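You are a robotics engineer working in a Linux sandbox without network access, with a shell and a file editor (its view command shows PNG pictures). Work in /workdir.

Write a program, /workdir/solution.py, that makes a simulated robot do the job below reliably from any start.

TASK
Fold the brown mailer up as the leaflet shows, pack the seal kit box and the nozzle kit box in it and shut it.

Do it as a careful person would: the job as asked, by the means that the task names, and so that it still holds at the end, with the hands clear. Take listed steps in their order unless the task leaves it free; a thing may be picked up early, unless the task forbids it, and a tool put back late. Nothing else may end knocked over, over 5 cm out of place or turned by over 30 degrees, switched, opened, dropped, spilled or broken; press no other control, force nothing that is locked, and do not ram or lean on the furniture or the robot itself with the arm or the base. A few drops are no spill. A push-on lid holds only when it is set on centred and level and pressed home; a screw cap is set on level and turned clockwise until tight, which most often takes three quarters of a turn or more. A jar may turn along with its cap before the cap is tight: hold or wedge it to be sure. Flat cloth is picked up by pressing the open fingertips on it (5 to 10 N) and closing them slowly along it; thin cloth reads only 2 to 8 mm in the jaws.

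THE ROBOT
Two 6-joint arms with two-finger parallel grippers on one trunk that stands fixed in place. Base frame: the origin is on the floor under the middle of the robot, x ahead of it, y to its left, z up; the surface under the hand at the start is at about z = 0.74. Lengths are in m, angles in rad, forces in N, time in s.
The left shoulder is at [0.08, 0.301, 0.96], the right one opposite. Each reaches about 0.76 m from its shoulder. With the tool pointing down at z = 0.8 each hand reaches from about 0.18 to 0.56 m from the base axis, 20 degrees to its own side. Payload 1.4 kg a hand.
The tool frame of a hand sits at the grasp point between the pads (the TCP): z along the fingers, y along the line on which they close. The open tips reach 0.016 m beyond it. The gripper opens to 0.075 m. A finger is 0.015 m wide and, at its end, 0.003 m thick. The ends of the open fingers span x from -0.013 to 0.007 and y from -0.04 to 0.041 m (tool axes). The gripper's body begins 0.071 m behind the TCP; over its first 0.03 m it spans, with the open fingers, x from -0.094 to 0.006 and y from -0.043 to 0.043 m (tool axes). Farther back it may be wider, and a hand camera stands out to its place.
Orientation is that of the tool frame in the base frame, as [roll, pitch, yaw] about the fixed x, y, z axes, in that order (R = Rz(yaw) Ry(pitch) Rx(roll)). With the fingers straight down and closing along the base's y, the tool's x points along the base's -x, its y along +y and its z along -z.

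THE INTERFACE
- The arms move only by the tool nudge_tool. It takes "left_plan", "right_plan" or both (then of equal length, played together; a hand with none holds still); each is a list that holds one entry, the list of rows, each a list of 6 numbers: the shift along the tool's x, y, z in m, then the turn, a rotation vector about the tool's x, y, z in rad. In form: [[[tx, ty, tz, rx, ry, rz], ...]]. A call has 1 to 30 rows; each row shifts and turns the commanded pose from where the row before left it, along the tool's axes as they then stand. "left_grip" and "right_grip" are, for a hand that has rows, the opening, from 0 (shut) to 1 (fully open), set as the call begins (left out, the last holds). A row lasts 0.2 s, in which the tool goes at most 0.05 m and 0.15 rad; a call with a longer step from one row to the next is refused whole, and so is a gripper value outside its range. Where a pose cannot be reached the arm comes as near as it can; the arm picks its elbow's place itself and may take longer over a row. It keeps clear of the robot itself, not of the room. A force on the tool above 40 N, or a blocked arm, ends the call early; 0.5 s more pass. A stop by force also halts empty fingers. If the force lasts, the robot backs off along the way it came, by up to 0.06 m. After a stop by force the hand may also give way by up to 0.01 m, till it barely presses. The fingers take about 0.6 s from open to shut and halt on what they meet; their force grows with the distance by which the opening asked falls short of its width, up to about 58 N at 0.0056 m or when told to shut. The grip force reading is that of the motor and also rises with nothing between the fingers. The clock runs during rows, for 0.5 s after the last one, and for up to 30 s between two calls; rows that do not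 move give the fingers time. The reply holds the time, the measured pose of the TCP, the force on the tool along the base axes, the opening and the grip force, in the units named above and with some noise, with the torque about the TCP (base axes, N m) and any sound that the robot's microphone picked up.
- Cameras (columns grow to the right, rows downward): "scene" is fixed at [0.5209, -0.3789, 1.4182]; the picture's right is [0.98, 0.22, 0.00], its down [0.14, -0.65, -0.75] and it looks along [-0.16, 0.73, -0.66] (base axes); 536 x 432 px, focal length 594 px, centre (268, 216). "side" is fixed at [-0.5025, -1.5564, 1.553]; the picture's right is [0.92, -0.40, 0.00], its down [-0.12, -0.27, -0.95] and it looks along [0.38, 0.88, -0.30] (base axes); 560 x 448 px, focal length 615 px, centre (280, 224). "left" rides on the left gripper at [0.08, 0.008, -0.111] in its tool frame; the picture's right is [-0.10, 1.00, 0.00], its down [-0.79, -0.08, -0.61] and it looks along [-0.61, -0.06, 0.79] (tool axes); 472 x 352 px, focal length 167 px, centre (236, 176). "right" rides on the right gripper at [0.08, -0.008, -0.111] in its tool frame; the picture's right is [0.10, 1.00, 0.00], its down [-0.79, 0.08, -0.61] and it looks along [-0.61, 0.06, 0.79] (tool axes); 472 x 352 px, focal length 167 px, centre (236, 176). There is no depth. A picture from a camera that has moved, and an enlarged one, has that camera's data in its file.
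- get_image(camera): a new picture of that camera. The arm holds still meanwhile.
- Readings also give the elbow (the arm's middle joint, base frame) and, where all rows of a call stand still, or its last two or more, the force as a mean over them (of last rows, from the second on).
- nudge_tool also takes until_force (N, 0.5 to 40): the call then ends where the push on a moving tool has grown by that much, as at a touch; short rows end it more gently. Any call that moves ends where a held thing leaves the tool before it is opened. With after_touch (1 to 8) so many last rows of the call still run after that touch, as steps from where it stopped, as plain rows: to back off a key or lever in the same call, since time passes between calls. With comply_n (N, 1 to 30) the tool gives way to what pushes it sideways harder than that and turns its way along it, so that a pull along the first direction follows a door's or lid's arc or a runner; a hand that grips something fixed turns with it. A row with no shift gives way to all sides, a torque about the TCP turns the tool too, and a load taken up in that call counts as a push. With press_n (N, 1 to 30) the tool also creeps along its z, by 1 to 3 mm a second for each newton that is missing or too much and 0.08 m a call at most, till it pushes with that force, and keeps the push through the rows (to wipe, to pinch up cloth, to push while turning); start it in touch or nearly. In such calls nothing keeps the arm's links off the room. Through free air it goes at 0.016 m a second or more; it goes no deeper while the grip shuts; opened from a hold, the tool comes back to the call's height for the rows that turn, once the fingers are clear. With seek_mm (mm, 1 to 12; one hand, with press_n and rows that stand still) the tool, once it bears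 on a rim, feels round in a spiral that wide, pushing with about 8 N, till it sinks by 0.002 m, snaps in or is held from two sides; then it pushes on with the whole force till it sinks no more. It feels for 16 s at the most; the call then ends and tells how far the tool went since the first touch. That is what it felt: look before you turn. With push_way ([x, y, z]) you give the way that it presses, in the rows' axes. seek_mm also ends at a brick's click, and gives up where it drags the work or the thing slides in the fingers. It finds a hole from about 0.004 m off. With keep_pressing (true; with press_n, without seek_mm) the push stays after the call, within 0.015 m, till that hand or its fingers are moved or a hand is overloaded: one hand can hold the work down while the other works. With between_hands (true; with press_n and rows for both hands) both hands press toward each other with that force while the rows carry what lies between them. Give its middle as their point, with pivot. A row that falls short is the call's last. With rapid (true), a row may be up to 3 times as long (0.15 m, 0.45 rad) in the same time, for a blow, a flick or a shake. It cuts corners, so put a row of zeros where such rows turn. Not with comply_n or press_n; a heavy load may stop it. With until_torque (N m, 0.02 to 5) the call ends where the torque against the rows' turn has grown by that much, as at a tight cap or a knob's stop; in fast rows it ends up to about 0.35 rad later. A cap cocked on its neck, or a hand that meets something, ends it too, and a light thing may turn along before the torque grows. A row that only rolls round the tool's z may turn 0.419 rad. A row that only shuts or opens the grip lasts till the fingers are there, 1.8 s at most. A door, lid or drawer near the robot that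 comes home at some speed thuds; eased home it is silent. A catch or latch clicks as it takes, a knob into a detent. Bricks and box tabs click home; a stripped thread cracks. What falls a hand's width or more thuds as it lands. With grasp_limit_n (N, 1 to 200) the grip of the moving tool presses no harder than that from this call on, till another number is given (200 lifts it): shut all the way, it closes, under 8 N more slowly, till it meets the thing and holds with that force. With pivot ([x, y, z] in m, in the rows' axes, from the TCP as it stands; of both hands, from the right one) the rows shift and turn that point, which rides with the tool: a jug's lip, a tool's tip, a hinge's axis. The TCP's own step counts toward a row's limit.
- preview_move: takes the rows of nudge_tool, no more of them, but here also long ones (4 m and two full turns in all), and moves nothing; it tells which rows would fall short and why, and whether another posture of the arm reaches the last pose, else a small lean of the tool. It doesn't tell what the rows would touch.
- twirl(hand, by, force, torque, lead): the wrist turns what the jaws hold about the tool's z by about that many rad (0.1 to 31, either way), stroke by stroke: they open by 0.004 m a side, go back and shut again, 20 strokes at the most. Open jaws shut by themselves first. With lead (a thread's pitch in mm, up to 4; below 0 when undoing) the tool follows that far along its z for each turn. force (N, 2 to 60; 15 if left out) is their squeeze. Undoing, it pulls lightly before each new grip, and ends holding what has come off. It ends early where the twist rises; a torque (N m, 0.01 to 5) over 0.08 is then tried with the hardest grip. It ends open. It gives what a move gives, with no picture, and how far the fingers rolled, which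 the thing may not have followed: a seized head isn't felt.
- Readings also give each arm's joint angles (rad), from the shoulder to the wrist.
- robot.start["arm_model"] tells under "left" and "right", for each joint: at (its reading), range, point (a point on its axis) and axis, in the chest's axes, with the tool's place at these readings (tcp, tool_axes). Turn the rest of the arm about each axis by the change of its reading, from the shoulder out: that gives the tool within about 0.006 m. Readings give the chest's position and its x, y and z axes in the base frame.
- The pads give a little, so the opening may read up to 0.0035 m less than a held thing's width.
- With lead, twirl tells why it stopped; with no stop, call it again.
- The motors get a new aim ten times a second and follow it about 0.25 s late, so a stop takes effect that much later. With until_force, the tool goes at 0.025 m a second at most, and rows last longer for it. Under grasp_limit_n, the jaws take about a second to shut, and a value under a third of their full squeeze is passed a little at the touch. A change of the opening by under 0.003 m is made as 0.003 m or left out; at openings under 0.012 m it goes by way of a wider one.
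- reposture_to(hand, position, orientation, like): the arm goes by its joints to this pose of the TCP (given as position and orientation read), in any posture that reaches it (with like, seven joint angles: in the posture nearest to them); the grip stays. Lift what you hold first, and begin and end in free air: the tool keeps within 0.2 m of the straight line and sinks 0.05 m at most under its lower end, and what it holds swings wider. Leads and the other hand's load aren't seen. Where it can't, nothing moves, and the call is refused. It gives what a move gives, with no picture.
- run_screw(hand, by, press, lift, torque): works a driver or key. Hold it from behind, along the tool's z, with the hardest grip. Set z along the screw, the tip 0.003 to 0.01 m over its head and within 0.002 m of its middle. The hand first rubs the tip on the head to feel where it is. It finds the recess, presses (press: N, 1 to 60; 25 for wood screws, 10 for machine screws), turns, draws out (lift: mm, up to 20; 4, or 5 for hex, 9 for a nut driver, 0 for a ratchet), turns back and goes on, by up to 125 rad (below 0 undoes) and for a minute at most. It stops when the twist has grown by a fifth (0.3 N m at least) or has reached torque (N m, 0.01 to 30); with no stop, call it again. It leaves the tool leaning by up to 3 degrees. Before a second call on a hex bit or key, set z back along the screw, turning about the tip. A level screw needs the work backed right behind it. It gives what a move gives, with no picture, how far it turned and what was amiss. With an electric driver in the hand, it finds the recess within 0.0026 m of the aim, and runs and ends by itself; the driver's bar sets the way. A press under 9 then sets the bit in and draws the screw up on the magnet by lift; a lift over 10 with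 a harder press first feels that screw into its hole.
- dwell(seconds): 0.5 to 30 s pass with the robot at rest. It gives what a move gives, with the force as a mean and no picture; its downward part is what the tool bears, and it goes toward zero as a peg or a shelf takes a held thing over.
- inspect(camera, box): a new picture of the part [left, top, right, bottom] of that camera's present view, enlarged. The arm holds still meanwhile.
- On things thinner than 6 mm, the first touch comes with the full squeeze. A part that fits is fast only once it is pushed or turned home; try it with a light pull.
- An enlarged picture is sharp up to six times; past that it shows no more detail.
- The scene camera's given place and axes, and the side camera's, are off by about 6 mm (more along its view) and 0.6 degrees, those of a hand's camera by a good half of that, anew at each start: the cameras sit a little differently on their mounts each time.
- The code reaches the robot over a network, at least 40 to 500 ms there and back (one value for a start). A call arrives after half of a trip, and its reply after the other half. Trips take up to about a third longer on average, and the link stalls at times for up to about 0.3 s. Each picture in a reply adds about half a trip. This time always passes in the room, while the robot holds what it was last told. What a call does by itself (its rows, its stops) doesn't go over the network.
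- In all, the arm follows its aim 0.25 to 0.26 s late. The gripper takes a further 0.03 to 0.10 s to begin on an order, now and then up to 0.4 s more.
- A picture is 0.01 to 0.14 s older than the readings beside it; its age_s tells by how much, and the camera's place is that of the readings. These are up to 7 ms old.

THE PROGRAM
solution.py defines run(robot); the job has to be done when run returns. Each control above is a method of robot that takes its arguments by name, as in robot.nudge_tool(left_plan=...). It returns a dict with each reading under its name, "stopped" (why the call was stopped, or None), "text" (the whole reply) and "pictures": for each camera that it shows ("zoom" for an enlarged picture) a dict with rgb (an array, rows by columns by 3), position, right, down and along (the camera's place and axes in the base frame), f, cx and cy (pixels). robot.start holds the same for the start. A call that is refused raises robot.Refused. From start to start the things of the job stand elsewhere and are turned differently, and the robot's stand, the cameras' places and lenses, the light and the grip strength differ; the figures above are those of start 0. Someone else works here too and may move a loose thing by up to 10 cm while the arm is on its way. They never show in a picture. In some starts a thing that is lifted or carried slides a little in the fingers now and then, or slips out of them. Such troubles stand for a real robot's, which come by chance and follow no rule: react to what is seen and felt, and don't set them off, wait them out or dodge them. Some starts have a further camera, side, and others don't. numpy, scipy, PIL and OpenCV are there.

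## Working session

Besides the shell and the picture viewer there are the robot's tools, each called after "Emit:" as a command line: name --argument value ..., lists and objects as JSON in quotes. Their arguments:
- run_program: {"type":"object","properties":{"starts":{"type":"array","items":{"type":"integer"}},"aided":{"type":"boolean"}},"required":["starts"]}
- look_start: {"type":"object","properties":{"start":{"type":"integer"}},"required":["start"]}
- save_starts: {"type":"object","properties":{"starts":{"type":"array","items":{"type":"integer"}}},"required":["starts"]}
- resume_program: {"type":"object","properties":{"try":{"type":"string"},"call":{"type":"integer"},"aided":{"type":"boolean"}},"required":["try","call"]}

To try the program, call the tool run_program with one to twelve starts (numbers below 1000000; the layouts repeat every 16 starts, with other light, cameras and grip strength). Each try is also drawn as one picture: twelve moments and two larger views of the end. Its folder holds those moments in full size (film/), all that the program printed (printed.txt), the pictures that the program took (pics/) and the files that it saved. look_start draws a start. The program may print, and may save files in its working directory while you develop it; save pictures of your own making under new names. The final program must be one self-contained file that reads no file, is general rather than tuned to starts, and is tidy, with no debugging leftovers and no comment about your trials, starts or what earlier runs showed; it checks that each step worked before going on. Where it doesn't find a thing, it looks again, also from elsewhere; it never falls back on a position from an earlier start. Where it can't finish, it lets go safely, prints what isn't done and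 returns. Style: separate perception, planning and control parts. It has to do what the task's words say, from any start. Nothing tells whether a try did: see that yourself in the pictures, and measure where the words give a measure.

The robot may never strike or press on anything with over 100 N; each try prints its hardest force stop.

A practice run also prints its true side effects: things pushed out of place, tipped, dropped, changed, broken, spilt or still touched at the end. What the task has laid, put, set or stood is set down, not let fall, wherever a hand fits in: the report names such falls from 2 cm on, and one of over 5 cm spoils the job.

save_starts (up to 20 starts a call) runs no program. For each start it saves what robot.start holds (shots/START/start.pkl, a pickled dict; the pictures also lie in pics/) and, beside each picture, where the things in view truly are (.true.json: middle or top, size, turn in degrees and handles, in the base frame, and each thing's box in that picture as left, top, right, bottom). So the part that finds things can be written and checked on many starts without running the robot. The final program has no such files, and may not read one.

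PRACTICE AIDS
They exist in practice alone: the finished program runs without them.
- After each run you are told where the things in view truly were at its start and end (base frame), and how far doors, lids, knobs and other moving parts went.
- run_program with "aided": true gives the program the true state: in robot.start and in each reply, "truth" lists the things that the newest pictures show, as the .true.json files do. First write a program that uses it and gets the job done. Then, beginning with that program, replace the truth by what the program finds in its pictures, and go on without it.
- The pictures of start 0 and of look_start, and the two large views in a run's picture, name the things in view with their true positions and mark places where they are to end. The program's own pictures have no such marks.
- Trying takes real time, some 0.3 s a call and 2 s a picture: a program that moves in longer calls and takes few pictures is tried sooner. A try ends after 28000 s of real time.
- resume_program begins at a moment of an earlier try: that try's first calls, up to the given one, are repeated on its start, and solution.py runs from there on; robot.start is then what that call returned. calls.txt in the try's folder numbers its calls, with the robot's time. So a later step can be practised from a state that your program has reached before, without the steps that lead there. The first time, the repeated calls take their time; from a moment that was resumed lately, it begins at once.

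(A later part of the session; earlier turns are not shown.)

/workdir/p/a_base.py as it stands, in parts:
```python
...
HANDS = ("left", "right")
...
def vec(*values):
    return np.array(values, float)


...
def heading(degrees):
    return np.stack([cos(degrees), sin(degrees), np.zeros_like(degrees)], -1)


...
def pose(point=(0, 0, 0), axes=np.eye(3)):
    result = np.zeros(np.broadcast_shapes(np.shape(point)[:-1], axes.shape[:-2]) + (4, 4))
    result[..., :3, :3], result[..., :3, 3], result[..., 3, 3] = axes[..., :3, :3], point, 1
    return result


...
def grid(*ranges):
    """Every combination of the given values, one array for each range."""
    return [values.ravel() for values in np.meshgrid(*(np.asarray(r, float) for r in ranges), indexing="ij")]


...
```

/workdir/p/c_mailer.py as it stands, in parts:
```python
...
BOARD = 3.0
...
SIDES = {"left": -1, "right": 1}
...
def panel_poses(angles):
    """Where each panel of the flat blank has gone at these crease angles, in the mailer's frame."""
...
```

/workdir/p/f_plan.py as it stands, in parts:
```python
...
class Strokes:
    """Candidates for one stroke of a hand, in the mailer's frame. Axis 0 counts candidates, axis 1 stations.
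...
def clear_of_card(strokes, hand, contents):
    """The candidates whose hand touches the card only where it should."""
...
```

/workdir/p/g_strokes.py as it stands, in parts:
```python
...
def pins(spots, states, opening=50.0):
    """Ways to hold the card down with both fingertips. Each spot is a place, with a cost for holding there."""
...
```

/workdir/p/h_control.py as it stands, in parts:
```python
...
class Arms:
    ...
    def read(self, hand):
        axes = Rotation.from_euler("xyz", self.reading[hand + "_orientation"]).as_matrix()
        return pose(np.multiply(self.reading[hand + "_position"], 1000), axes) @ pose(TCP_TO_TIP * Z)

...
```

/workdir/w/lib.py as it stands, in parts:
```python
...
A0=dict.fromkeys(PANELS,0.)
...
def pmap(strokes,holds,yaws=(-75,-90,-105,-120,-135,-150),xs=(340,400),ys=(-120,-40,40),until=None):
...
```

```bash
cd /workdir; cat p/g_strokes.py p/h_control.py
```

```text
# ======================================================================================
# Planning: the strokes that fold the card
# ======================================================================================

def sprung_back(bend):
    """The angle at which a crease comes to rest after being held at this one."""
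    return .65 * max(min(bend, 140) - 12, 0)


@dataclass
class Roll:
    """One hand raises a flap: a finger pins the card behind the crease while the other carries the edge round.

    The hand leans over and back several times, and takes the edge higher up on its finger each time.
    """
    flap: str
    length: float           # from the crease to the edge that is pushed
    spots: tuple            # places along the crease
    lean: float
    end: float
    held: tuple
    rest: float = 0.0       # the flap's angle before the lean

    @property
    def behind(self):
        """How far behind the crease the card is pinned."""
        return min(FULL_OPENING - 4.5 - self.length * cos(max(self.rest - 12, 0)), 20)

    def carried(self, lean):
        """The angle to which the flap is carried if its edge does not slide on the finger."""
        return min(self.end, lean + np.degrees(np.arcsin(min(1, sin(self.rest) + self.behind / self.length * sin(lean)))))

    def opening(self, lean, angle):
        return max(self.behind * cos(lean) + self.length * cos(angle - lean), BOARD)

    def tool(self, notes, lean, opening, height=0.0):
        """The hand's pose, and the point of it that pins the card."""
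        panel = PANELS[self.flap]
        spot, flip, pitch = (np.asarray(notes[name]) for name in ("spot", "flip", "pitch"))
        across = np.multiply.outer(flip, panel.axis)
        upright = pose(axes=np.stack([across, np.cross(-Z, across), np.broadcast_to(-Z, across.shape)], -1))
        pin = np.stack([TIP_HALF_WIDTH * np.sign(pitch), -np.sign(upright[..., :3, 1] @ panel.out) * opening / 2, 0 * flip], -1)
        on_card = panel.pivot - self.behind * panel.out + np.multiply.outer(spot, np.abs(panel.axis)) + (BOARD / 2 + height) * Z
        return pose(on_card) @ turn(panel.axis, lean) @ upright @ turn(Y, -pitch) @ pose(-pin), pin

    def strokes(self, angles):
        notes = dict(zip(("spot", "flip", "pitch"), grid(self.spots, (1, -1), np.arange(-40, 46, 5))))
        first, last = replace(self, rest=angles[self.flap]), replace(self, rest=sprung_back(self.end) / 2)
        lean, rest = self.lean, sprung_back(self.end)
        stations = [(first, 0, FULL_OPENING, 30, first.rest), (first, -3, FULL_OPENING, 0, first.rest),
                    (first, lean, self.opening(lean, lean), 0, lean), (last, 0, FULL_OPENING, 0, last.rest),
                    (last, lean, last.opening(lean, self.end), 0, self.end), (last, lean / 2, FULL_OPENING, 5, rest)]
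        return Strokes(np.stack([station[0].tool(notes, *station[1:4])[0] for station in stations], 1),
                       [station[2] for station in stations], [{**angles, self.flap: station[4]} for station in stations],
                       (notes["pitch"] / 35) ** 2, held=self.held, notes=notes)


def edge_grasps(notes, y, outward):
    """Hand poses that take a panel of the flat blank by its faces, over an edge that runs along x."""
    across = np.multiply.outer(notes["flip"], X)
    inward = np.broadcast_to(-outward * Y, across.shape)
    axes = np.stack([across, np.cross(inward, across), inward], -1)
    return pose(np.multiply.outer(notes["x"], X) + (0, y, BOARD / 2), axes) @ turn(Y, notes["pitch"])


def wall_holds(angles):
    """Ways to take the raised front wall by its faces."""
    notes = dict(zip(("x", "flip", "pitch"), grid((-50, -28, 28, 50), (1, -1), (-30, -15, 0, 15, 30))))
    tools = panel_poses({"front": np.clip(angles["front"], 80, 90)})["front"] @ edge_grasps(notes, 24 - LID_Y, -1)
    return Strokes(np.stack([tools @ pose(-40 * Z), tools], 1), 26, [angles] * 2, (notes["pitch"] / 35) ** 2 + (notes["x"] / 100) ** 2,
                   held=("front",), notes=notes)


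@lru_cache
def attitudes(most_lean=60):
    """Hand orientations all round, leaning up to so far from straight down, with their leans."""
    rows = [(lean, toward, roll) for lean in np.arange(0, most_lean + 1, 10.0)
            for toward in np.linspace(0, 360, max(1, round(28 * sin(lean))), endpoint=False) for roll in range(0, 360, 15)]
    lean, toward, roll = np.array(rows).T
    return turn(heading(toward + 90), lean) @ turn(Z, roll) @ TOOL_DOWN, lean


def crease_moment(flap, angle, rest):
    """What it takes to hold a crease at this angle, in N mm."""
    panel = PANELS[flap]
    length = np.ptp(panel.outline[np.abs((panel.outline - panel.hinge) @ panel.outward) < 2] @ panel.axis[:2])
    return .022 * length * max(0, min(angle, 140) - max(rest, sprung_back(angle)))


def tip_against(axes, point, normal):
    """Hand poses with these axes at which the shut fingertips touch a face at `point`, from the side of its `normal`."""
    local = np.einsum("...ij,...i->...j", axes[..., :3, :3], normal)
    corner = -np.clip(local * 8, -1, 1) * (TIP_HALF_WIDTH, TIP_THICKNESS, 0)
    return pose(point, axes) @ pose(-corner)


def tips_first(tools, normals):
    """Whether the fingers stand off from a face with this normal, so that only their tips can touch it."""
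    edges = unit(vec((0, .17, -1), (0, -.17, -1), (-.8, .17, -1), (-.8, -.17, -1)))
    return (np.einsum("...ij,...i->...j", tools[..., :3, :3], normals) @ edges.T).min(-1) > 0


@dataclass
class Sweep:
    """The shut fingertips push a flap round its crease while the other hand holds the card down."""
    flap: str
    spots: tuple            # where to push, as points of the flat blank
    start: float
    end: float
    follows: tuple          # by what part of the flap's angle the hand may turn along
    side: int = -1          # -1 to push the flap's outer face, 1 the inner
    most_lean: float = 60

    def contact(self, angles, spot, angle):
        """The point pushed and the normal of the face there."""
        place = panel_poses({**angles, self.flap: angle})[self.flap]
        return apply(place, np.concatenate([spot, spot[..., :1] * 0 + BOARD / 2 * (1 + self.side)], -1)), self.side * place[:3, 2]

    def tool(self, notes, angles, angle, gap=0.0):
        point, normal = self.contact(angles, notes["spot"], angle)
        axis = panel_poses(angles)[self.flap][:3, :3] @ PANELS[self.flap].axis
        return tip_against(turn(axis, notes["follow"] * (angle - self.start)) @ notes["axes"], point + gap * normal, normal)

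    def force(self, notes, angles, angle):
        panel = PANELS[self.flap]
        lever = (notes["spot"] - panel.hinge) @ panel.outward
        return -crease_moment(self.flap, angle, self.start) / lever * self.contact(angles, notes["spot"], angle)[1]

    def strokes(self, angles):
        axes, lean = attitudes(self.most_lean)
        which, spot, follow = grid(range(len(axes)), range(len(self.spots)), self.follows)
        notes = {"axes": axes[which.astype(int)], "spot": vec(*self.spots)[spot.astype(int)], "follow": follow}
        stations = [(self.start, 8)] + [(angle, 0) for angle in np.linspace(self.start, self.end, 5)]
        tools = np.stack([self.tool(notes, angles, *station) for station in stations], 1)
        normals = np.array([self.contact(angles, notes["spot"], angle)[1] for angle, _ in stations])
        strokes = Strokes(tools, 0, [{**angles, self.flap: angle} for angle, _ in stations],
                          (1 + tools[:, :, 2, 2]).mean(1) + .2 * spot, touched=(self.flap,), notes=notes)
        return strokes[tips_first(tools, normals).all(1)]


@dataclass
class Hoist:
    """One hand takes the raised tuck flap, draws the lid and the back wall up by it and bows the wall over."""
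    angles: dict
    DEPTH = 30
    HELD_UNTIL = 5          # the station from which the other hand need not hold the floor down

    def stations(self, lean):
        """Angles of back wall, lid and tuck flap, and the force along the lid (pulling above 0)."""
        way = [(self.angles["back"], 0, lean, 0), (15, 6, lean, 2), (35, 7, lean, 3), (55, 7, lean, 4), (72, 7, lean, 4), (84, 6, 0, 1),
               (105, 7, 0, -4), (125, 7, 8, -3), (143, 7, 20, -2), (115, 5, 12, -2), (86, 0, 12, 0)]
        return [(back, lid, 90 + lean - back - lid, pull) for back, lid, lean, pull in way]

    def state(self, station):
        return {**self.angles, **dict(zip(("back", "lid", "tuck"), station))}

    def tool(self, notes, station):
        return panel_poses(self.state(station))["tuck"] @ edge_grasps(notes, TUCK_END - self.DEPTH, 1)

    def force(self, station):
        back, lid, _, pull = station
        across = 1.4 * crease_moment("back", back, 0) / (TUCK_Y - HALF_DEPTH) * (pull != 0)
        return apply(turn(X, back + lid), (0, pull, across))

    def strokes(self, lean):
        notes = dict(zip(("x", "flip", "pitch"), grid((-30, 0, 30), (1, -1), (-30, -15, 0, 15, 30))))
        notes["lean"] = np.full(len(notes["x"]), float(lean))
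        stations = self.stations(lean)
        stations = stations[:1] + stations + stations[-1:]
        tools = np.stack([self.tool(notes, station) for station in stations], 1)
        tools[:, [0, -1]] = tools[:, [0, -1]] @ pose(-(self.DEPTH + 10) * Z)
        return Strokes(tools, [56, 56] + [BOARD] * (len(stations) - 3) + [30], [self.state(station) for station in stations],
                       (notes["pitch"] / 30) ** 2 + (notes["x"] / 40) ** 2 + (lean / 30) ** 2, held=("tuck",), notes=notes)


def pins(spots, states, opening=50.0):
    """Ways to hold the card down with both fingertips. Each spot is a place, with a cost for holding there."""
    which, toward, pitch = grid(range(len(spots)), range(0, 360, 15), (-30, -15, 0, 15, 30, 42))
    x, y, cost = vec(*spots)[which.astype(int)].T
    at = np.outer(TIP_HALF_WIDTH * np.sign(pitch), X)
    tools = pose(np.c_[x, y, x * 0 + BOARD]) @ turn(Z, toward) @ TOOL_DOWN @ turn(Y, -pitch) @ pose(-at)
    return Strokes(np.repeat(tools[:, None], len(states), 1), opening, states, cost + (pitch / 45) ** 2,
                   touched=("floor",) + tuple(f"{side} {name}" for side in SIDES for name in ("outer", "top", "inner")), notes={"at": at})


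def choose_carry(goal, scene):
    """The hand and the hold with which the mailer is drawn toward `goal`, and how far that gets."""
    holds = wall_holds(scene.angles)
    clear = {hand: clear_of_card(holds, hand, scene.contents) for hand in HANDS}
    for part in (1, .7, .5, .3):
        places = np.array([inverse(scene.mailer) @ blend(scene.mailer, goal, t) for t in np.linspace(0, part, 6)])
        options = []
        for hand, hold in clear.items():
            tools = np.concatenate([hold.tools[:, :1], places @ hold.tools[:, 1:], places[-1] @ hold.tools[:, :1]], 1)
            moved = replace(hold, tools=tools, openings=hold.openings[0, 0])
            options.append((hand, clear_of_room(within_reach(moved, hand, scene.mailer), hand, scene).best(1)))
        options = [option for option in options if len(option[1])]
        if options:
            return *min(options, key=lambda option: option[1].cost[0]), blend(scene.mailer, goal, part)
    raise Trouble("no arm can draw the mailer there")


def choose_pair(strokes, holds, scene, until=None):
    """The hand and candidate for a stroke, and the candidate for the other hand to hold the card meanwhile."""
    best, least = None, np.inf
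    for hand in HANDS:
        options = feasible(strokes, hand, scene)
        holders = feasible(holds, OTHER[hand], scene) if len(options) else []
        log('   options', hand, len(options), options.cost[:1], len(holders))
        for number in np.unique(np.geomspace(1, len(options), 14).astype(int) - 1) if len(holders) else ():
            option = options[number:number + 1]
            if option.cost[0] + holders.cost[0] < least:
                hold = clear_of_arm(holders, OTHER[hand], scene.mailer, swept_points(option, hand, scene.mailer, until)).best(1)
                if len(hold) and option.cost[0] + hold.cost[0] < least:
                    best, least = (hand, option, hold), option.cost[0] + hold.cost[0]
    if best is None:
        raise Trouble("the arms cannot make the stroke together")
    return best


def choose(kinds, scene):
    """Of several kinds of stroke, each with its candidates: the kind, the hand and the candidate that do best."""
    options = [(kind, hand, feasible(strokes, hand, scene)[:1]) for kind, strokes in kinds for hand in HANDS]
    options = [option for option in options if len(option[2])]
    if not options:
        raise Trouble("no arm can make the stroke")
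    return min(options, key=lambda option: option[2].cost[0])


# ======================================================================================
# Control
# ======================================================================================

@dataclass
class Way:
    """A true pose for a hand in the base frame, and the force that its point `at` is to exert there."""
    tool: np.ndarray
    force: np.ndarray = field(default_factory=lambda: np.zeros(3))
    at: np.ndarray = field(default_factory=lambda: np.zeros(3))

    def toward(self, other, t):
        return Way(blend(self.tool, other.tool, t), self.force + t * (other.force - self.force),
                   self.at + t * (other.at - self.at))


class Arms:
    """Moves the hands along true poses and keeps the newest readings."""
    MOST_LEAD = (95, 18)    # a command farther ahead of the hand than this counts as a blocked arm

    def __init__(self, robot):
        self.robot, self.reading = robot, robot.start
        self.models = {hand: ArmModel(hand, inverse(self.read(hand)) @ picture_pose(robot.start["pictures"][hand]))
                       for hand in HANDS}
        self.aim = {hand: self.read(hand) for hand in HANDS}
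        self.last = {hand: Way(self.tool(hand)) for hand in HANDS}

    def call(self, name, **arguments):
        try:
            reply = getattr(self.robot, name)(**arguments)
        except self.robot.Refused as reason:
            raise Trouble(f"{name} was refused: {reason}") from None
        if "left_position" in reply:
            self.reading = reply
        return reply

    def read(self, hand):
        axes = Rotation.from_euler("xyz", self.reading[hand + "_orientation"]).as_matrix()
        return pose(np.multiply(self.reading[hand + "_position"], 1000), axes) @ pose(TCP_TO_TIP * Z)

    def joints(self, hand):
        return solve(hand, self.read(hand))

    def tool(self, hand):
        return self.models[hand].tool(self.joints(hand))

    def opening(self, hand):
        return self.reading[hand + "_gripper_width"] * 1000

    def points(self, hand):
        return parts_points(arm_parts(hand, solve(hand, self.tool(hand)), self.opening(hand)))

    def wait(self, seconds):
        self.call("dwell", seconds=seconds)

    def move(self, ways, step=8, swing=7, rest=0, openings=None, **options):
        """Leads each hand through its list of ways, by `step` mm and `swing` degrees a row at the most."""
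        rows = {hand: [] for hand in ways}
        for number in range(max(map(len, ways.values()))):
            goals = {hand: path[min(number, len(path) - 1)] for hand, path in ways.items()}
            count = 1 + int(max(max(*np.divide(apart(self.last[hand].tool, goal.tool), (step, swing)),
                                    np.linalg.norm(goal.force - self.last[hand].force) / 5) for hand, goal in goals.items()))
            for hand, goal in goals.items():
                rows[hand] += [self.last[hand].toward(goal, (k + 1) / count) for k in range(count)]
                self.last[hand] = goal
        rows = {hand: path + path[-1:] * rest for hand, path in rows.items()}
        grips = {hand + "_grip": float(np.clip(width / FULL_OPENING, 0, 1)) for hand, width in (openings or {}).items()}
        for first in range(0, max(map(len, rows.values())), 30):
            plans = {hand + "_plan": [[self.row(hand, way) for way in path[first:first + 30]]] for hand, path in rows.items()}
            reply = self.call("nudge_tool", **plans, **(grips if first == 0 else {}), **options)
            if reply["stopped"] or "out of reach" in reply["text"]:
                for hand in ways:
                    self.aim[hand], self.last[hand] = self.read(hand), Way(self.tool(hand))
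                raise Trouble(f"a move ended early: {reply['stopped'] or 'out of reach'}")

    def row(self, hand, way):
        """The next row of a plan: the step of the commanded TCP toward this way."""
        to_tcp = pose(-TCP_TO_TIP * Z)
        q = self.models[hand].command(way.tool)
        lead = give(hand, q, way.force, way.at)
        goal = forward(hand, q + lead / max(1, *np.divide(apart(forward(hand, q), forward(hand, q + lead)), self.MOST_LEAD)))
        change = inverse(self.aim[hand] @ to_tcp) @ goal @ to_tcp
        shift, swing = place_of(change), to_rotvec(change)
        shift, swing = shift * 49 / max(np.linalg.norm(shift), 49), swing * .149 / max(np.linalg.norm(swing), .149)
        self.aim[hand] = self.aim[hand] @ to_tcp @ pose(shift, from_rotvec(swing)) @ inverse(to_tcp)
        return [*(shift / 1000).tolist(), *swing.tolist()]

    def grip(self, hand, opening, force=200, rest=3):
        self.move({hand: [self.last[hand]]}, rest=rest, openings={hand: opening}, grasp_limit_n=force)

    def travel(self, hand, goal, opening, scene, load=None):
        """Takes a hand through free air to a pose. Its opening changes on the way, unless it carries a load."""
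        def router(width):
            return Router(hand, width, scene, self.points(OTHER[hand]), load)

        leave = router(self.opening(hand)).way_out(solve(hand, self.last[hand].tool))
        if len(leave) > 1:
            self.move({hand: [Way(forward(hand, leave[-1]))]}, step=12)
        if not load and abs(opening - self.opening(hand)) > 3:
            wide = router(max(opening, self.opening(hand))).way_out(leave[-1])
            self.move({hand: [Way(forward(hand, wide[-1]))]}, step=12)
            self.grip(hand, opening, rest=2)
        leave, middle, arrive = router(opening).route(solve(hand, self.last[hand].tool), solve(hand, goal))
        self.move({hand: thin_out([leave[-1], *middle], 25, 7)}, step=25)
        if len(arrive) > 1:
            self.move({hand: [Way(goal)]}, step=10)


def thin_out(tools, step, swing):
    """Ways through just as many of the poses as keep them within a row of each other."""
    kept = [tools[0]]
    for before, tool in zip(tools, tools[1:]):
        if max(np.divide(apart(kept[-1], tool), (step, swing))) >= 1 and kept[-1] is not before:
            kept.append(before)
    return [Way(tool) for tool in kept + [tools[-1]]]


def picture_pose(picture):
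    u, _, v = np.linalg.svd(np.c_[picture["right"], picture["down"], picture["along"]])
    return pose(np.multiply(picture["position"], 1000), u @ v)
```

```bash
cd /workdir; cat p/j_job.py dev/harness.py dev/e1.py dev/e2.py dev/e3.py b.py dry.py sh.py w/lib.py
```

```text
# ======================================================================================
# The job
# ======================================================================================

PARKED = {hand: pose((270, -MIRROR[hand] * 360, 1000), TOOL_DOWN) for hand in HANDS}


class Job:
    def __init__(self, arms, scene):
        self.arms, self.scene = arms, scene

    def park(self, *hands):
        for hand in hands:
            if apart(self.arms.last[hand].tool, PARKED[hand])[0] > 5:
                self.arms.travel(hand, PARKED[hand], self.arms.opening(hand), self.scene)

    def roll_up(self, roll, wait=10, squeeze=9, press=22):
        arms, mailer = self.arms, self.scene.mailer
        _, hand, stroke = choose([(roll, roll.strokes(self.scene.angles))], self.scene)
        notes = stroke.first_notes()
        log('roll', roll.flap, hand, notes, stroke.cost)

        def way(lean, opening, height=0.0, force=press, pull=0.0):
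            tool, pin = roll.tool(notes, lean, opening, height)
            return Way(mailer @ tool, -force * Z - pull * mailer[:3, :3] @ PANELS[roll.flap].out, pin)

        roll = replace(roll, rest=self.scene.angles[roll.flap])
        self.park(OTHER[hand])
        arms.travel(hand, way(-3.5, FULL_OPENING, 12).tool, FULL_OPENING, self.scene)
        for _ in range(7):
            flat = roll.rest < 8
            leans = (-3.5, 0, 3, 6, 10, 18, 26, min(34, roll.lean)) if flat else np.linspace(0, roll.lean, 7)
            arms.move({hand: [way(leans[0], FULL_OPENING, force=0), way(leans[0], FULL_OPENING)]}, step=5)
            ways = [way(lean, roll.opening(lean, roll.carried(lean)) - 3, pull=3) for lean in leans]
            arms.move({hand: ways[:1]}, rest=5, openings={hand: 48 if flat else 0}, grasp_limit_n=squeeze)
            w0 = arms.opening(hand)
            arms.move({hand: ways[1:]}, swing=2.5 if flat else 4.5, rest=1)
            self.tips(hand, f'rest {roll.rest:.0f} w0 {w0:.1f}')
            bend = roll.carried(leans[-1]) if arms.opening(hand) > 50 or not flat else 0
            if bend - leans[-1] > 40 and roll.end > 120:
                arms.move({hand: [way(roll.lean, BOARD)]}, step=10, rest=2, grasp_limit_n=2 * squeeze)
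                if arms.opening(hand) < 20:
                    bend = roll.end
            if bend >= roll.end:
                arms.wait(wait)
                self.snap('held')
            arms.move({hand: [way(leans[-1] * .9, FULL_OPENING, 0, press / 2)]}, step=15, rest=1, openings={hand: FULL_OPENING},
                      grasp_limit_n=200)
            arms.move({hand: [way(leans[-1] * .6, FULL_OPENING, 0, 4), way(leans[-1] * .3, FULL_OPENING, 6, 0)]})
            roll = replace(roll, rest=max(roll.rest, sprung_back(bend) * (1 if bend >= roll.end else .85)))
            if bend >= roll.end:
                break
        self.scene.angles[roll.flap] = roll.rest
        self.look()
        self.snap('released')

    def hold_down(self, hand, hold, press=14):
        tool, at = self.scene.mailer @ hold.tools[0, 0], hold.notes["at"][0]
        self.arms.travel(hand, pose(10 * Z) @ tool, hold.openings[0, 0], self.scene)
        self.arms.move({hand: [Way(tool, at=at), Way(tool, -press * Z, at)]}, step=5)

    def let_go(self, hand):
        tool = self.arms.last[hand].tool
        self.arms.move({hand: [Way(tool), Way(pose(10 * Z) @ tool)]})

    def sweep(self, sweep, spots, wait=10, beyond=10, watch=0):
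        arms, mailer, angles = self.arms, self.scene.mailer, dict(self.scene.angles)
        strokes = sweep.strokes(angles)
        hand, stroke, hold = choose_pair(strokes, pins(spots, strokes.states[1::2]), self.scene)
        notes = {name: values[0] for name, values in stroke.notes.items()}
        log('sweep', sweep.flap, hand, notes['spot'], notes['follow'], 'z', notes['axes'][:3, 2], 'x', notes['axes'][:3, 0], stroke.cost, 'hold', place_of(hold.tools[0, 0]), hold.tools[0, 0, :3, 0], hold.cost)

        def way(angle, gap=0.0):
            return Way(mailer @ sweep.tool(notes, angles, angle, gap), mailer[:3, :3] @ sweep.force(notes, angles, angle))

        self.park(*HANDS)
        self.hold_down(OTHER[hand], hold)
        arms.travel(hand, way(sweep.start, 8).tool, 0, self.scene)
        self.info('ready')
        path = np.linspace(sweep.start, sweep.end + beyond, 13)
        for part in np.array_split(path, watch or 1):
            arms.move({hand: [way(angle) for angle in part]}, step=5)
            if watch: self.snap(f'{part[-1]:.0f}')
        arms.wait(wait)
        self.snap('held')
        arms.move({hand: [Way(way(angle).tool) for angle in np.linspace(sweep.end, sprung_back(sweep.end), 4)] + [Way(way(sprung_back(sweep.end), 8).tool)]}, step=5)
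        self.scene.angles[sweep.flap] = sprung_back(sweep.end)
        self.look()
        self.snap('released')
        self.let_go(OTHER[hand])

    def hoist(self, watch=0):
        arms, mailer, hoist = self.arms, self.scene.mailer, Hoist(dict(self.scene.angles))
        strokes = hoist.strokes(0) + hoist.strokes(12) + hoist.strokes(-10)
        spots = [(x, y, (20 - y) / 60) for x in (-70, -40, 0, 40, 70) for y in (-18, -8, 5)]
        hand, stroke, hold = choose_pair(strokes, pins(spots, strokes.states[hoist.HELD_UNTIL - 1:hoist.HELD_UNTIL + 2], 30), self.scene, hoist.HELD_UNTIL + 2)
        notes = stroke.first_notes()
        log('hoist', hand, notes, stroke.cost, 'hold', place_of(hold.tools[0, 0]), hold.tools[0, 0, :3, 0], hold.tools[0, 0, :3, 2], hold.cost)
        stations = hoist.stations(notes["lean"])
        ways = [Way(mailer @ hoist.tool(notes, station), mailer[:3, :3] @ hoist.force(station)) for station in stations]
        self.park(*HANDS)
        self.hold_down(OTHER[hand], hold, 18)
        arms.travel(hand, mailer @ stroke.tools[0, 0], stroke.openings[0, 0], self.scene)
        arms.move({hand: ways[:1]})
        arms.grip(hand, 0, rest=4)
        self.snap('gripped')
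        if arms.opening(hand) < .8 and 'DRY' not in globals():
            raise Trouble("the tuck flap is not in the hand")
        for k in range(1, len(ways)):
            arms.move({hand: ways[k:k + 1]}, step=10, swing=5)
            if watch and k > 4: self.snap(str(stations[k][:3]))
            if k == hoist.HELD_UNTIL:
                self.scene.angles = hoist.state(stations[k])
                self.let_go(OTHER[hand])
                self.park(OTHER[hand])
            if stations[k][0] > 140:
                arms.wait(10)
        arms.grip(hand, stroke.openings[0, -1])
        arms.move({hand: [Way(mailer @ stroke.tools[0, -1])]})
        self.scene.angles.update(back=82, lid=-8, tuck=0)
        self.look()
        self.snap('released')

    def carry(self, goal):
        arms, start = self.arms, self.scene.mailer
        hand, hold, goal = choose_carry(goal, self.scene)
        above, grip = hold.tools[0, :2]
        log('carry', hand, {k: v[0] for k, v in hold.notes.items()}, hold.cost)
        self.park(OTHER[hand])
        arms.travel(hand, start @ above, hold.openings[0, 0], self.scene)
        arms.move({hand: [Way(start @ grip)]})
        arms.grip(hand, 0, 20, rest=5)
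        self.info('gripped')
        arms.move({hand: [Way(blend(start, goal, t) @ grip) for t in np.linspace(0, 1, 7)[1:]]}, step=10, swing=3, rest=1)
        self.scene.mailer = goal
        arms.grip(hand, hold.openings[0, 0])
        arms.move({hand: [Way(goal @ above)]})
        self.snap('carried')
        self.look()


# ---------------- development harness (aided) ----------------
import pickle,base64,zlib,time,traceback
np.set_printoptions(precision=1,suppress=True,linewidth=200,legacy='1.25')
LOG=open('log.txt','w')
def log(*a): print(*[round(float(x),2) if isinstance(x,(float,np.floating)) else x for x in a],file=LOG,flush=True)
TNAME={'front wall':'front','back wall':'back','lid':'lid','tuck flap':'tuck'}
for _s in SIDES: TNAME.update({f'{_s} front ear':f'{_s} front ear',f'{_s} back ear':f'{_s} back ear',f'{_s} outer wall':f'{_s} outer',f'{_s} wall top':f'{_s} top',f'{_s} inner wall':f'{_s} inner',f'{_s} lid wing':f'{_s} wing'})
def short(n): return ''.join(w[0] for w in n.split()) if ' ' in n else n
class Dev:
    c=(0,70,80); half=210; n=0; k=0; things={}; tilt=0; cams={}
_call=Arms.call
def call(self,name,**kw):
    r=_call(self,name,**kw); Dev.n+=1
    extra=[l for l in r['text'].split('\n') if not l.startswith(('time','left_','right_','chest','stops so')) and 'joints allow' not in l]
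    if extra and name in('nudge_tool','dwell'): log('   !',Dev.n,' | '.join(extra)[:300])
    return r
Arms.call=call
def absorb(truth,scene):
    pts=[];M=None
    for t in truth:
        n=t['name']
        if n=='brown mailer': M=t
        elif n[13:] in TNAME:
            p=TNAME[n[13:]]; scene.angles[p]=t['now']
            if p in('front','back','left outer','right outer','left top','right top','lid','tuck'): pts.append((p,np.array(t['pivot'])*1000))
        elif 'mailer' not in n and 'centre' in t: Dev.things[n if 'kit' in n else n+str(np.round(t['centre'][:2],2))]=t
    if M is None: return
    P=panel_poses(scene.angles); Dev.tilt=M['tilt']
    A=np.array([[0,0,0]]+[apply(P[p],PANELS[p].pivot) for p,_ in pts]); B=np.array([np.array(M['centre'])*1000]+[b for _,b in pts])
    x=least_squares(lambda x:np.r_[(apply(on_table(*x),A)-B)[:,:2].ravel(),wrap(x[2]-M['yaw'])],[*B[0,:2],M['yaw']],loss='soft_l1').x
    scene.mailer=on_table(*x)
def true_ground(kits=True):
    C=Ground.centres(); H=np.zeros(Ground.SHAPE)
    for n,t in Dev.things.items():
        if 'kit' in n and t['foot_top_z'][0]>.7415: continue
        d=(C-np.array(t['centre'][:2])*1000)@turn(Z,t['yaw'])[:2,:2]
        H[(abs(d)<np.array(t['size'][:2])*500+3).all(-1)]=t['foot_top_z'][1]*1000-740
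    u=C@unit(vec(1,-1)); H=np.maximum(H,np.clip((u-LEAF)*3.5,0,270))
    return Ground(H,u>LEAF-455)
LEAF=630
def look(self):
    tr=[]
    for c in Dev.cams: tr+=self.arms.call('get_image',camera=c)['truth']
    absorb(tr,self.scene); self.scene.ground=true_ground()
def info(self,lab=''):
    a=self.arms; Mi=inverse(self.scene.mailer)
    log(f'[{Dev.n}]',lab,*[f"{h[0].upper()} {place_of(Mi@a.tool(h))} err{Mi[:3,:3]@place_of(a.tool(h)-a.last[h].tool)} F{Mi[:3,:3]@a.reading[h+'_contact_force']} w{a.opening(h):.1f}" for h in HANDS if a.tool(h)[2,3]<990])
def snap(self,lab,cams=('side',),c=None,half=None):
    c,half=c or Dev.c,half or Dev.half
    self.info(lab); sc=Scene(self.scene.mailer,{},None); tr=[]
    for cam in cams:
        if cam in HANDS: r=self.arms.call('get_image',camera=cam); im=r['pictures'][cam]['rgb']
        else:
            T,f,W,H=Dev.cams[cam]; d=apply(inverse(T)@self.scene.mailer,vec(*c)); u=vec(W,H)/2+f*d[:2]/d[2]; hw=f*half/d[2]
            r=self.arms.call('inspect',camera=cam,box=[int(max(0,u[0]-hw)),int(max(0,u[1]-hw*.8)),int(min(W,u[0]+hw)),int(min(H,u[1]+hw*.8))]); im=r['pictures']['zoom']['rgb']
        im=cv2.resize(im,(480,384),interpolation=cv2.INTER_AREA); cv2.putText(im,f'{Dev.n} {lab}',(4,18),0,.6,(255,255,0),2)
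        cv2.imwrite(f's{Dev.k:03d}.png',im[...,::-1]); Dev.k+=1; tr+=r.get('truth',[])
    absorb(tr,sc); D=inverse(self.scene.mailer)@sc.mailer
    log('      ',f'dM={np.r_[place_of(D)[:2],yaw_of(D)]} tilt={Dev.tilt}',' '.join(f'{short(k)}={v:.0f}' for k,v in sc.angles.items() if abs(v)>.9))
def save(self,name):
    a=self.arms
    pickle.dump(dict(n=Dev.n,things=Dev.things,cams=Dev.cams,aim=a.aim,last={h:w.__dict__ for h,w in a.last.items()},models={h:m.__dict__ for h,m in a.models.items()},
        mailer=self.scene.mailer,angles=self.scene.angles,contents=self.scene.contents,w={h:a.opening(h) for h in HANDS}),open(name+'.st','wb'))
    M=self.scene.mailer; log('SAVED',name,'call',Dev.n,'mailer',np.r_[place_of(M)[:2],yaw_of(M)])
Job.look,Job.info,Job.snap,Job.save=look,info,snap,save
def setup(robot):
    if STATE:
        d=pickle.loads(zlib.decompress(base64.b64decode(STATE))); a=Arms.__new__(Arms); a.robot,a.reading=robot,robot.start
        Dev.n,Dev.things,Dev.cams=d['n'],d['things'],d['cams']; a.aim=d['aim']; a.last={h:Way(**w) for h,w in d['last'].items()}; a.models={}
        for h,m in d['models'].items(): a.models[h]=ArmModel(h,None); a.models[h].__dict__.update(m)
        j=Job(a,Scene(d['mailer'],d['angles'],true_ground(),d['contents']))
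        if 'left_position' not in a.reading: a.wait(.5)
        return j
    a=Arms(robot)
    for h in HANDS:
        x,cp,cR=map(np.array,MODELS[h]); x[6:9]*=1000; x[11:13]*=1000; x[19:22]*=1000
        a.models[h]=ArmModel(h,pose(cp*1000-16*Z,cR)); a.models[h].values=x; a.last[h]=Way(a.tool(h))
    Dev.cams={k:(picture_pose(p),p['f'],p['rgb'].shape[1],p['rgb'].shape[0]) for k,p in robot.start['pictures'].items() if k not in HANDS}
    s=Scene(None,dict.fromkeys(PANELS,0.),None); absorb(robot.start['truth'],s); s.ground=true_ground()
    return Job(a,s)
def run(robot):
    j=setup(robot); t=time.time()
    try: main(j)
    except Exception as e: log('ABORT',traceback.format_exc()[-500:] if not isinstance(e,Trouble) else e); j.snap('abort',('side','scene'))
    log('took',time.time()-t)
def zoom(self,lab,cam,c,half):
    """close view round mailer-frame point c, with any camera"""
    if cam in HANDS:
        T=self.arms.models[cam].camera(self.arms.joints(cam)); f,W,H=167,472,352
    else: T,f,W,H=Dev.cams[cam]
    d=apply(inverse(T)@self.scene.mailer,vec(*c)); u=vec(W,H)/2+f*d[:2]/d[2]; hw=f*half/d[2]
    r=self.arms.call('inspect',camera=cam,box=[int(max(0,u[0]-hw)),int(max(0,u[1]-hw*.8)),int(min(W,u[0]+hw)),int(min(H,u[1]+hw*.8))]); im=r['pictures']['zoom']['rgb']
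    im=cv2.resize(im,(480,384),interpolation=cv2.INTER_AREA); cv2.putText(im,f'{Dev.n} {lab}',(4,18),0,.6,(255,255,0),2)
    cv2.imwrite(f's{Dev.k:03d}.png',im[...,::-1]); Dev.k+=1
    log('      ',' '.join(f"{short(TNAME[t['name'][13:]])}={t['now']:.1f}" for t in r.get('truth',[]) if t['name'][13:] in TNAME and abs(t['now'])>.5))
Job.zoom=zoom
def tips(self,hand,lab=''):
    a=self.arms; T=inverse(self.scene.mailer)@a.tool(hand); w=a.opening(hand)
    log(f'[{Dev.n}]',lab,'tips',apply(T,(0,w/2,0)),apply(T,(0,-w/2,0)),'z',T[:3,2]*57.3,'w',w,'g',a.reading[hand+'_grasp_force'],'F',np.array(a.reading[hand+'_contact_force']))
Job.tips=tips
BH=('floor','back','left outer','right outer','left back ear','right back ear')
def main(j):
    j.park('left','right'); j.look(); A=j.scene.angles
    j.roll_up(Roll('front',63.1,(-60,-40,40,60),52,140,('floor','front'))); j.save('front')
    j.carry(on_table(420,-100,-132)); j.save('carried')
    j.roll_up(Roll('back',59.7,(-108,-104,104,108),48,72,BH)); j.save('rolled')
    j.swing_back(watch=4); j.save('back')
def main(j):
    j.roll_up(Roll('tuck',57,(-35,0,35),50,140,('lid','tuck')),wait=6); j.save('tuck')
    if j.scene.angles['tuck']>50 or 'DRY' in globals(): j.hoist(); j.save('back')
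def main(j):
    Dev.c,Dev.half=(0,0,60),150
    j.carry(on_table(395,-10,-90)); j.save('carried')
    for name in ('left front ear','left back ear','right front ear','right back ear'):
        s=SIDES[name.split()[0]]; y=-1 if 'front' in name else 1
        spots=[(-s*x,yy,0) for x in(0,40,70) for yy in(-15,0)]+[(-s*120,-10,.3),(-s*170,-10,.5)]
        j.sweep(Sweep(name,((s*120,66*y),(s*120,76*y)),0,140,(0,.35,.7)),spots)
    j.park(*HANDS); j.snap('ears',('side','scene')); j.save('ears')
#!/usr/bin/env python3
"""b.py EXP [state] : p/*.py + dev/harness.py + dev/EXP.py -> solution.py"""
import sys,pickle,base64,zlib,py_compile,glob,os
src=''.join(open(f).read() for f in sorted(glob.glob('/workdir/p/[a-z]_*.py')))
S=pickle.load(open('/workdir/w/models.pkl','rb')); st=int(os.environ.get('ST',9))
src+='MODELS='+repr({h:[a.tolist() for a in S[st,h]] for h in('left','right')})+'\n'
src+='STATE='+(repr(base64.b64encode(zlib.compress(open(sys.argv[2],'rb').read()))) if len(sys.argv)>2 else 'None')+'\n'
open('/workdir/solution.py','w').write(src+open('/workdir/dev/harness.py').read()+open(f'/workdir/dev/{sys.argv[1]}.py').read()); py_compile.compile('/workdir/solution.py',doraise=True)
#!/usr/bin/env python3
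"""kinematic dry run of solution.py (card does not move unless EXPECT sets it)"""
import sys,pickle,os
os.chdir('/tmp'); exec(compile(open('/workdir/solution.py').read(),'/workdir/solution.py','exec'))
sys.path.insert(0,'/workdir/w'); import truth
class Fake:
    class Refused(Exception): pass
    def __init__(s,st):
        s.start=pickle.load(open(f'/workdir/shots/{st}/start.pkl','rb')); s.start['truth']=list(truth.things(st).values()); s.w={h:.075 for h in HANDS}
        s.c={h:pose(np.array(s.start[h+'_position'])*1000,Rotation.from_euler('xyz',s.start[h+'_orientation']).as_matrix()) for h in HANDS}
        if STATE:
            d=pickle.loads(zlib.decompress(base64.b64decode(STATE))); s.c={h:d['aim'][h]@pose(-16*Z) for h in HANDS}; s.w={h:w/1000 for h,w in d['w'].items()}; s.start.update(s.rep())
    def rep(s):
        r={'truth':[],'stopped':None,'text':'time','pictures':{k:{'rgb':np.zeros((10,10,3),'u1')} for k in('zoom','left','right','scene','side')}}
        for h in HANDS: r.update({h+'_position':place_of(s.c[h])/1000,h+'_orientation':Rotation.from_matrix(s.c[h][:3,:3]).as_euler('xyz'),h+'_contact_force':[0,0,0],h+'_moment':[0,0,0],h+'_gripper_width':s.w[h],h+'_grasp_force':0})
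        return r
    def nudge_tool(s,**k):
        for h in HANDS:
            if h+'_grip' in k: s.w[h]=k[h+'_grip']*.075
            for row in k.get(h+'_plan',[[]])[0]: s.c[h]=s.c[h]@pose(np.array(row[:3])*1000,from_rotvec(row[3:]))
        return s.rep()
    def __getattr__(s,n): return lambda **k: s.rep()
DRY=True
run(Fake(int(os.environ.get('ST',9))))
print(''.join(l for l in open('/tmp/log.txt') if not l.startswith(('[','     '))))
#!/usr/bin/env python3
import sys,glob,cv2,numpy as np
d=sorted(glob.glob('/workdir/runs/*'))[-1]; print(d)
try: print(open(d+'/log.txt').read()[-7000:])
except Exception as e: print(e)
f=sorted(glob.glob(d+'/s[0-9]*.png')); n=int(sys.argv[1]) if len(sys.argv)>1 else 4
if len(sys.argv)>2: f=eval('f['+sys.argv[2]+']')
if f:
    ims=[cv2.imread(x) for x in f]; ims+=[ims[0]*0]*(-len(ims)%n)
    im=np.vstack([np.hstack(ims[i:i+n]) for i in range(0,len(ims),n)]); k=min(1,1500/max(im.shape[:2]))
    cv2.imwrite('/workdir/w/a.png',cv2.resize((255*(im/255.)**.8).astype('u1'),None,fx=k,fy=k,interpolation=cv2.INTER_AREA))
import glob
for f in sorted(glob.glob('/workdir/p/[a-z]_*.py')): exec(compile(open(f).read(),f,'exec'))
np.set_printoptions(precision=1,suppress=True,linewidth=200)
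def empty_ground(): return Ground(np.zeros(Ground.SHAPE),None)
def why(st,scene):
    for h in HANDS:
        a=within_reach(st,h,scene.mailer); b=clear_of_room(a,h,scene) if len(a) else a; c=clear_of_card(b,h,scene.contents) if len(b) else b; d=arm_clear_of_card(c.best(300),h,scene) if len(c) else c
        print(h,len(st),'card-only',len(clear_of_card(st,h,scene.contents)),'reach',len(a),'room',len(b),'card',len(c),'arm',len(d),({k:v[0] for k,v in d.best(1).notes.items() if k!='axes'},d.cost.min()) if len(d) else '')
def fmap(kinds,yaws=range(-90,-181,-15),xs=(340,380,420,460),ys=(-180,-100,-20,60)):
    pre={h:[clear_of_card(k,h,np.zeros((0,3))) for k in kinds] for h in HANDS}; G=empty_ground()
    print('yaw   '+' | '.join(f'y={y:<4d}'.ljust(5*len(xs)-1) for y in ys),xs)
    for yaw in yaws:
        row=[]
        for y in ys:
            c=[]
            for x in xs:
                sc=Scene(on_table(x,y,yaw),None,G); best=(99,'.')
                for h in HANDS:
                    for k in pre[h]:
                        a=within_reach(k,h,sc.mailer) if len(k) else k
                        if len(a): a=clear_of_room(a,h,sc)
                        if len(a): a=arm_clear_of_card(a.best(30),h,sc)
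                        if len(a): best=min(best,(a.cost.min(),h[0]))
                c.append(f'{best[1]}{best[0]:.1f}' if best[0]<99 else ' .  ')
            row.append(' '.join(c))
        print(f'{yaw:5d}',' | '.join(row))
A0=dict.fromkeys(PANELS,0.)
def log(*a): pass
def pmap(strokes,holds,yaws=(-75,-90,-105,-120,-135,-150),xs=(340,400),ys=(-120,-40,40),until=None):
    G=empty_ground(); global clear_of_card
    pre={(id(k),h):clear_of_card(k,h,np.zeros((0,3))) for k in(strokes,holds) for h in HANDS}
    print('yaw  ',[(x,y) for y in ys for x in xs],[len(v) for v in pre.values()])
    global feasible; keep=feasible
    def feasible(st,hand,scene):
        a=pre[id(st),hand]
        if len(a): a=within_reach(a,hand,scene.mailer).best(300)
        if len(a): a=clear_of_room(a,hand,scene)
        if len(a): a=arm_clear_of_card(a,hand,scene)
        return a.best(300)
    for yaw in yaws:
        c=[]
        for y in ys:
            for x in xs:
                try: h,a,b=choose_pair(strokes,holds,Scene(on_table(x,y,yaw),None,G),until); c.append(f'{h[0]}{a.cost[0]+b.cost[0]:.1f}')
                except Trouble: c.append(' .  ')
        print(f'{yaw:5d}',' '.join(c),flush=True)
    feasible=keep
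```

```bash
cd /workdir; python3 - <<'E'
import pickle,numpy as np
np.set_printoptions(precision=3,suppress=True,linewidth=200)
S=pickle.load(open('w/models.pkl','rb'))
for k,v in S.items(): print(k,v[0][:11])
E
ls runs | tail -5; ls runs/033_start9; cat runs/033_start9/*.txt | tail -20 | cut -c1-300; ls w src
```

```text
(9, 'left') [-0.007 -0.003  0.006 -0.014 -0.02   0.007 -0.002 -0.002 -0.001  0.005 -0.005]
(9, 'right') [ 0.004  0.012 -0.005 -0.052  0.017 -0.004 -0.012  0.003 -0.    -0.003 -0.018]
(8, 'left') [ 0.003 -0.006  0.01  -0.052  0.036 -0.047 -0.009 -0.009  0.001  0.001 -0.003]
(8, 'right') [ 0.01   0.012  0.009 -0.052  0.009  0.042 -0.006 -0.001  0.    -0.005 -0.023]
(12, 'left') [ 0.002  0.011  0.011  0.021 -0.021  0.001  0.011  0.003 -0.001 -0.001 -0.021]
(12, 'right') [ 0.012  0.006  0.007  0.029  0.063  0.012  0.009  0.008 -0.003 -0.002 -0.011]
029_start9
030_start9
031_start9
032_start9
033_start9
calls.txt
film
film.png
log.txt
pics
printed.txt
s000.png
s001.png
solution.py
96 185.3 s inspect
97 196.0 s dwell
98 198.6 s nudge_tool
99 198.7 s inspect
100 200.6 s nudge_tool
101 200.7 s inspect
102 202.4 s nudge_tool
103 204.3 s nudge_tool
104 204.3 s get_image
105 204.5 s get_image
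106 204.7 s inspect
107 205.8 s nudge_tool
108 205.9 s inspect
109 206.1 s inspect
carry left {'x': -28.0, 'flip': -1.0, 'pitch': 0.0} [0.1]
   ! 107 right hand out of reach, approached as far as the arm can: row 1 (row 1: joint 4 at its end (1 is at the shoulder); short by 0.007 m and 0.0 rad)
ABORT a move ended early: out of reach
[107] abort R [ 14.4  67.7 225.9] err[0. 0. 0.] F[ 1.5 -1.2 -0.8] w30.0
       dM=[0.2 0.  0. ] tilt=0 tuck=-5 lid=1 back=78 lbe=-1 front=79
took 2.68
src:
cal.py
geom.py
kin.py
rig.py
vis0.py
x1.py
x2.py
x3.py
x4.py
x5.py
x6.py
x7.py

w:
a.png
all_left.png
all_right.png
all_scene.png
all_side.png
b.png
cal.pkl
e1.py
fmap.py
geo.py
grip.py
k0.py
leaf.png
lib.py
maps.py
models.pkl
ortho.png
ortho.py
ortho_raw.png
outline.py
prev.pkl
t1.py
t2.py
t3.py
t4.py
t5.py
t6.py
t7.py
t8.py
truth.py
u1.py
```

```bash
cd /workdir; cat > w/u2.py <<'E'
exec(open('/workdir/w/lib.py').read())
def face_grasps(x,y,toward,flip):
    inward=heading(toward); up=np.multiply.outer(flip,Z)
    return pose(np.stack([x,y,0*x+BOARD/2],-1),np.stack([np.cross(up,inward),up,inward],-1))
def twist(name,A,end=148):
    s=SIDES[name.split()[0]]; t=-1 if 'front' in name else 1
    k,lean,flip=grid(range(2),range(-30,61,10),(1,-1))
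    x,y=vec((114,86),(120,82))[k.astype(int)].T
    g=face_grasps(s*x,t*y,-90*t-s*t*lean,flip)
    st=[0,0,40,80,115,end,90,90]
    states=[{**A,name:a} for a in st]
    tools=np.stack([panel_poses(S)[name]@g for S in states],1)
    tools[:,[0,-1]]=tools[:,[0,-1]]@pose(-35*Z)
    return Strokes(tools,[26,26,3,3,3,3,20,20],states,(lean/45)**2,held=(name,),notes=dict(lean=lean,flip=flip,k=k))
if __name__=='__main__':
  for lid in (0,-12):
    A={**A0,'front':82,'back':82,'lid':lid}
    for name in ('left front ear','left back ear'):
        st=twist(name,A); s=-1
        for h in HANDS:
            c=clear_of_card(st,h,np.zeros((0,3))); print(name,lid,h,sorted(set(zip(c.notes['lean'],c.notes['flip']))))
        if lid==0 and 'front' in name or lid and 'back' in name:
            spots=[(-s*x,yy,0) for x in(0,40,70) for yy in(-15,0)]+[(-s*120,-10,.3),(-s*170,-10,.5)]
            pmap(st,pins(spots,st.states[1::2]),yaws=(-45,-60,-75,-90,-105,-120,-135,-150,-165,-180),xs=(340,400))
E
time python3 w/u2.py 2>&1 | sed 's/np.float64//g'
```

```text
left front ear 0 left [((-10.0), (-1.0)), ((0.0), (-1.0))]
left front ear 0 right [((-10.0), (-1.0)), ((0.0), (-1.0))]
yaw   [(340, -120), (400, -120), (340, -40), (400, -40), (340, 40), (400, 40)] [3, 3, 273, 272]
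  -45  .    .    .    .    .    .  
  -60  .    .    .    .    .    .  
  -75  .    .    .    .    .    .  
  -90  .    .    .    .    .   l2.7
 -105  .   r4.8 l2.5 l2.2 l2.1 l2.1
 -120 l2.1 l2.2 l2.1 l2.1 l2.2 l2.2
 -135 l2.7 l2.7 l2.7 l2.1 l2.7 l2.2
 -150  .   l3.0  .   l2.3  .   l2.3
 -165  .    .    .   l2.9  .   l2.3
 -180  .    .    .    .    .    .  
left back ear 0 left []
left back ear 0 right []
left front ear -12 left [((-10.0), (-1.0)), ((0.0), (-1.0)), ((10.0), (-1.0))]
left front ear -12 right [((-10.0), (-1.0)), ((0.0), (-1.0)), ((10.0), (-1.0))]
left back ear -12 left [((30.0), (1.0))]
left back ear -12 right [((30.0), (1.0))]
yaw   [(340, -120), (400, -120), (340, -40), (400, -40), (340, 40), (400, 40)] [2, 2, 309, 304]
  -45  .    .    .    .    .    .  
  -60  .    .    .    .    .    .  
  -75  .    .    .    .    .    .  
  -90  .    .    .    .    .    .  
 -105  .    .    .    .    .    .  
 -120  .    .    .    .    .    .  
 -135  .    .    .    .    .    .  
 -150  .    .    .    .    .    .  
 -165  .    .    .    .    .    .  
 -180  .    .    .    .    .    .  
real	0m4.538s
user	0m3.615s
sys	0m0.202s
```

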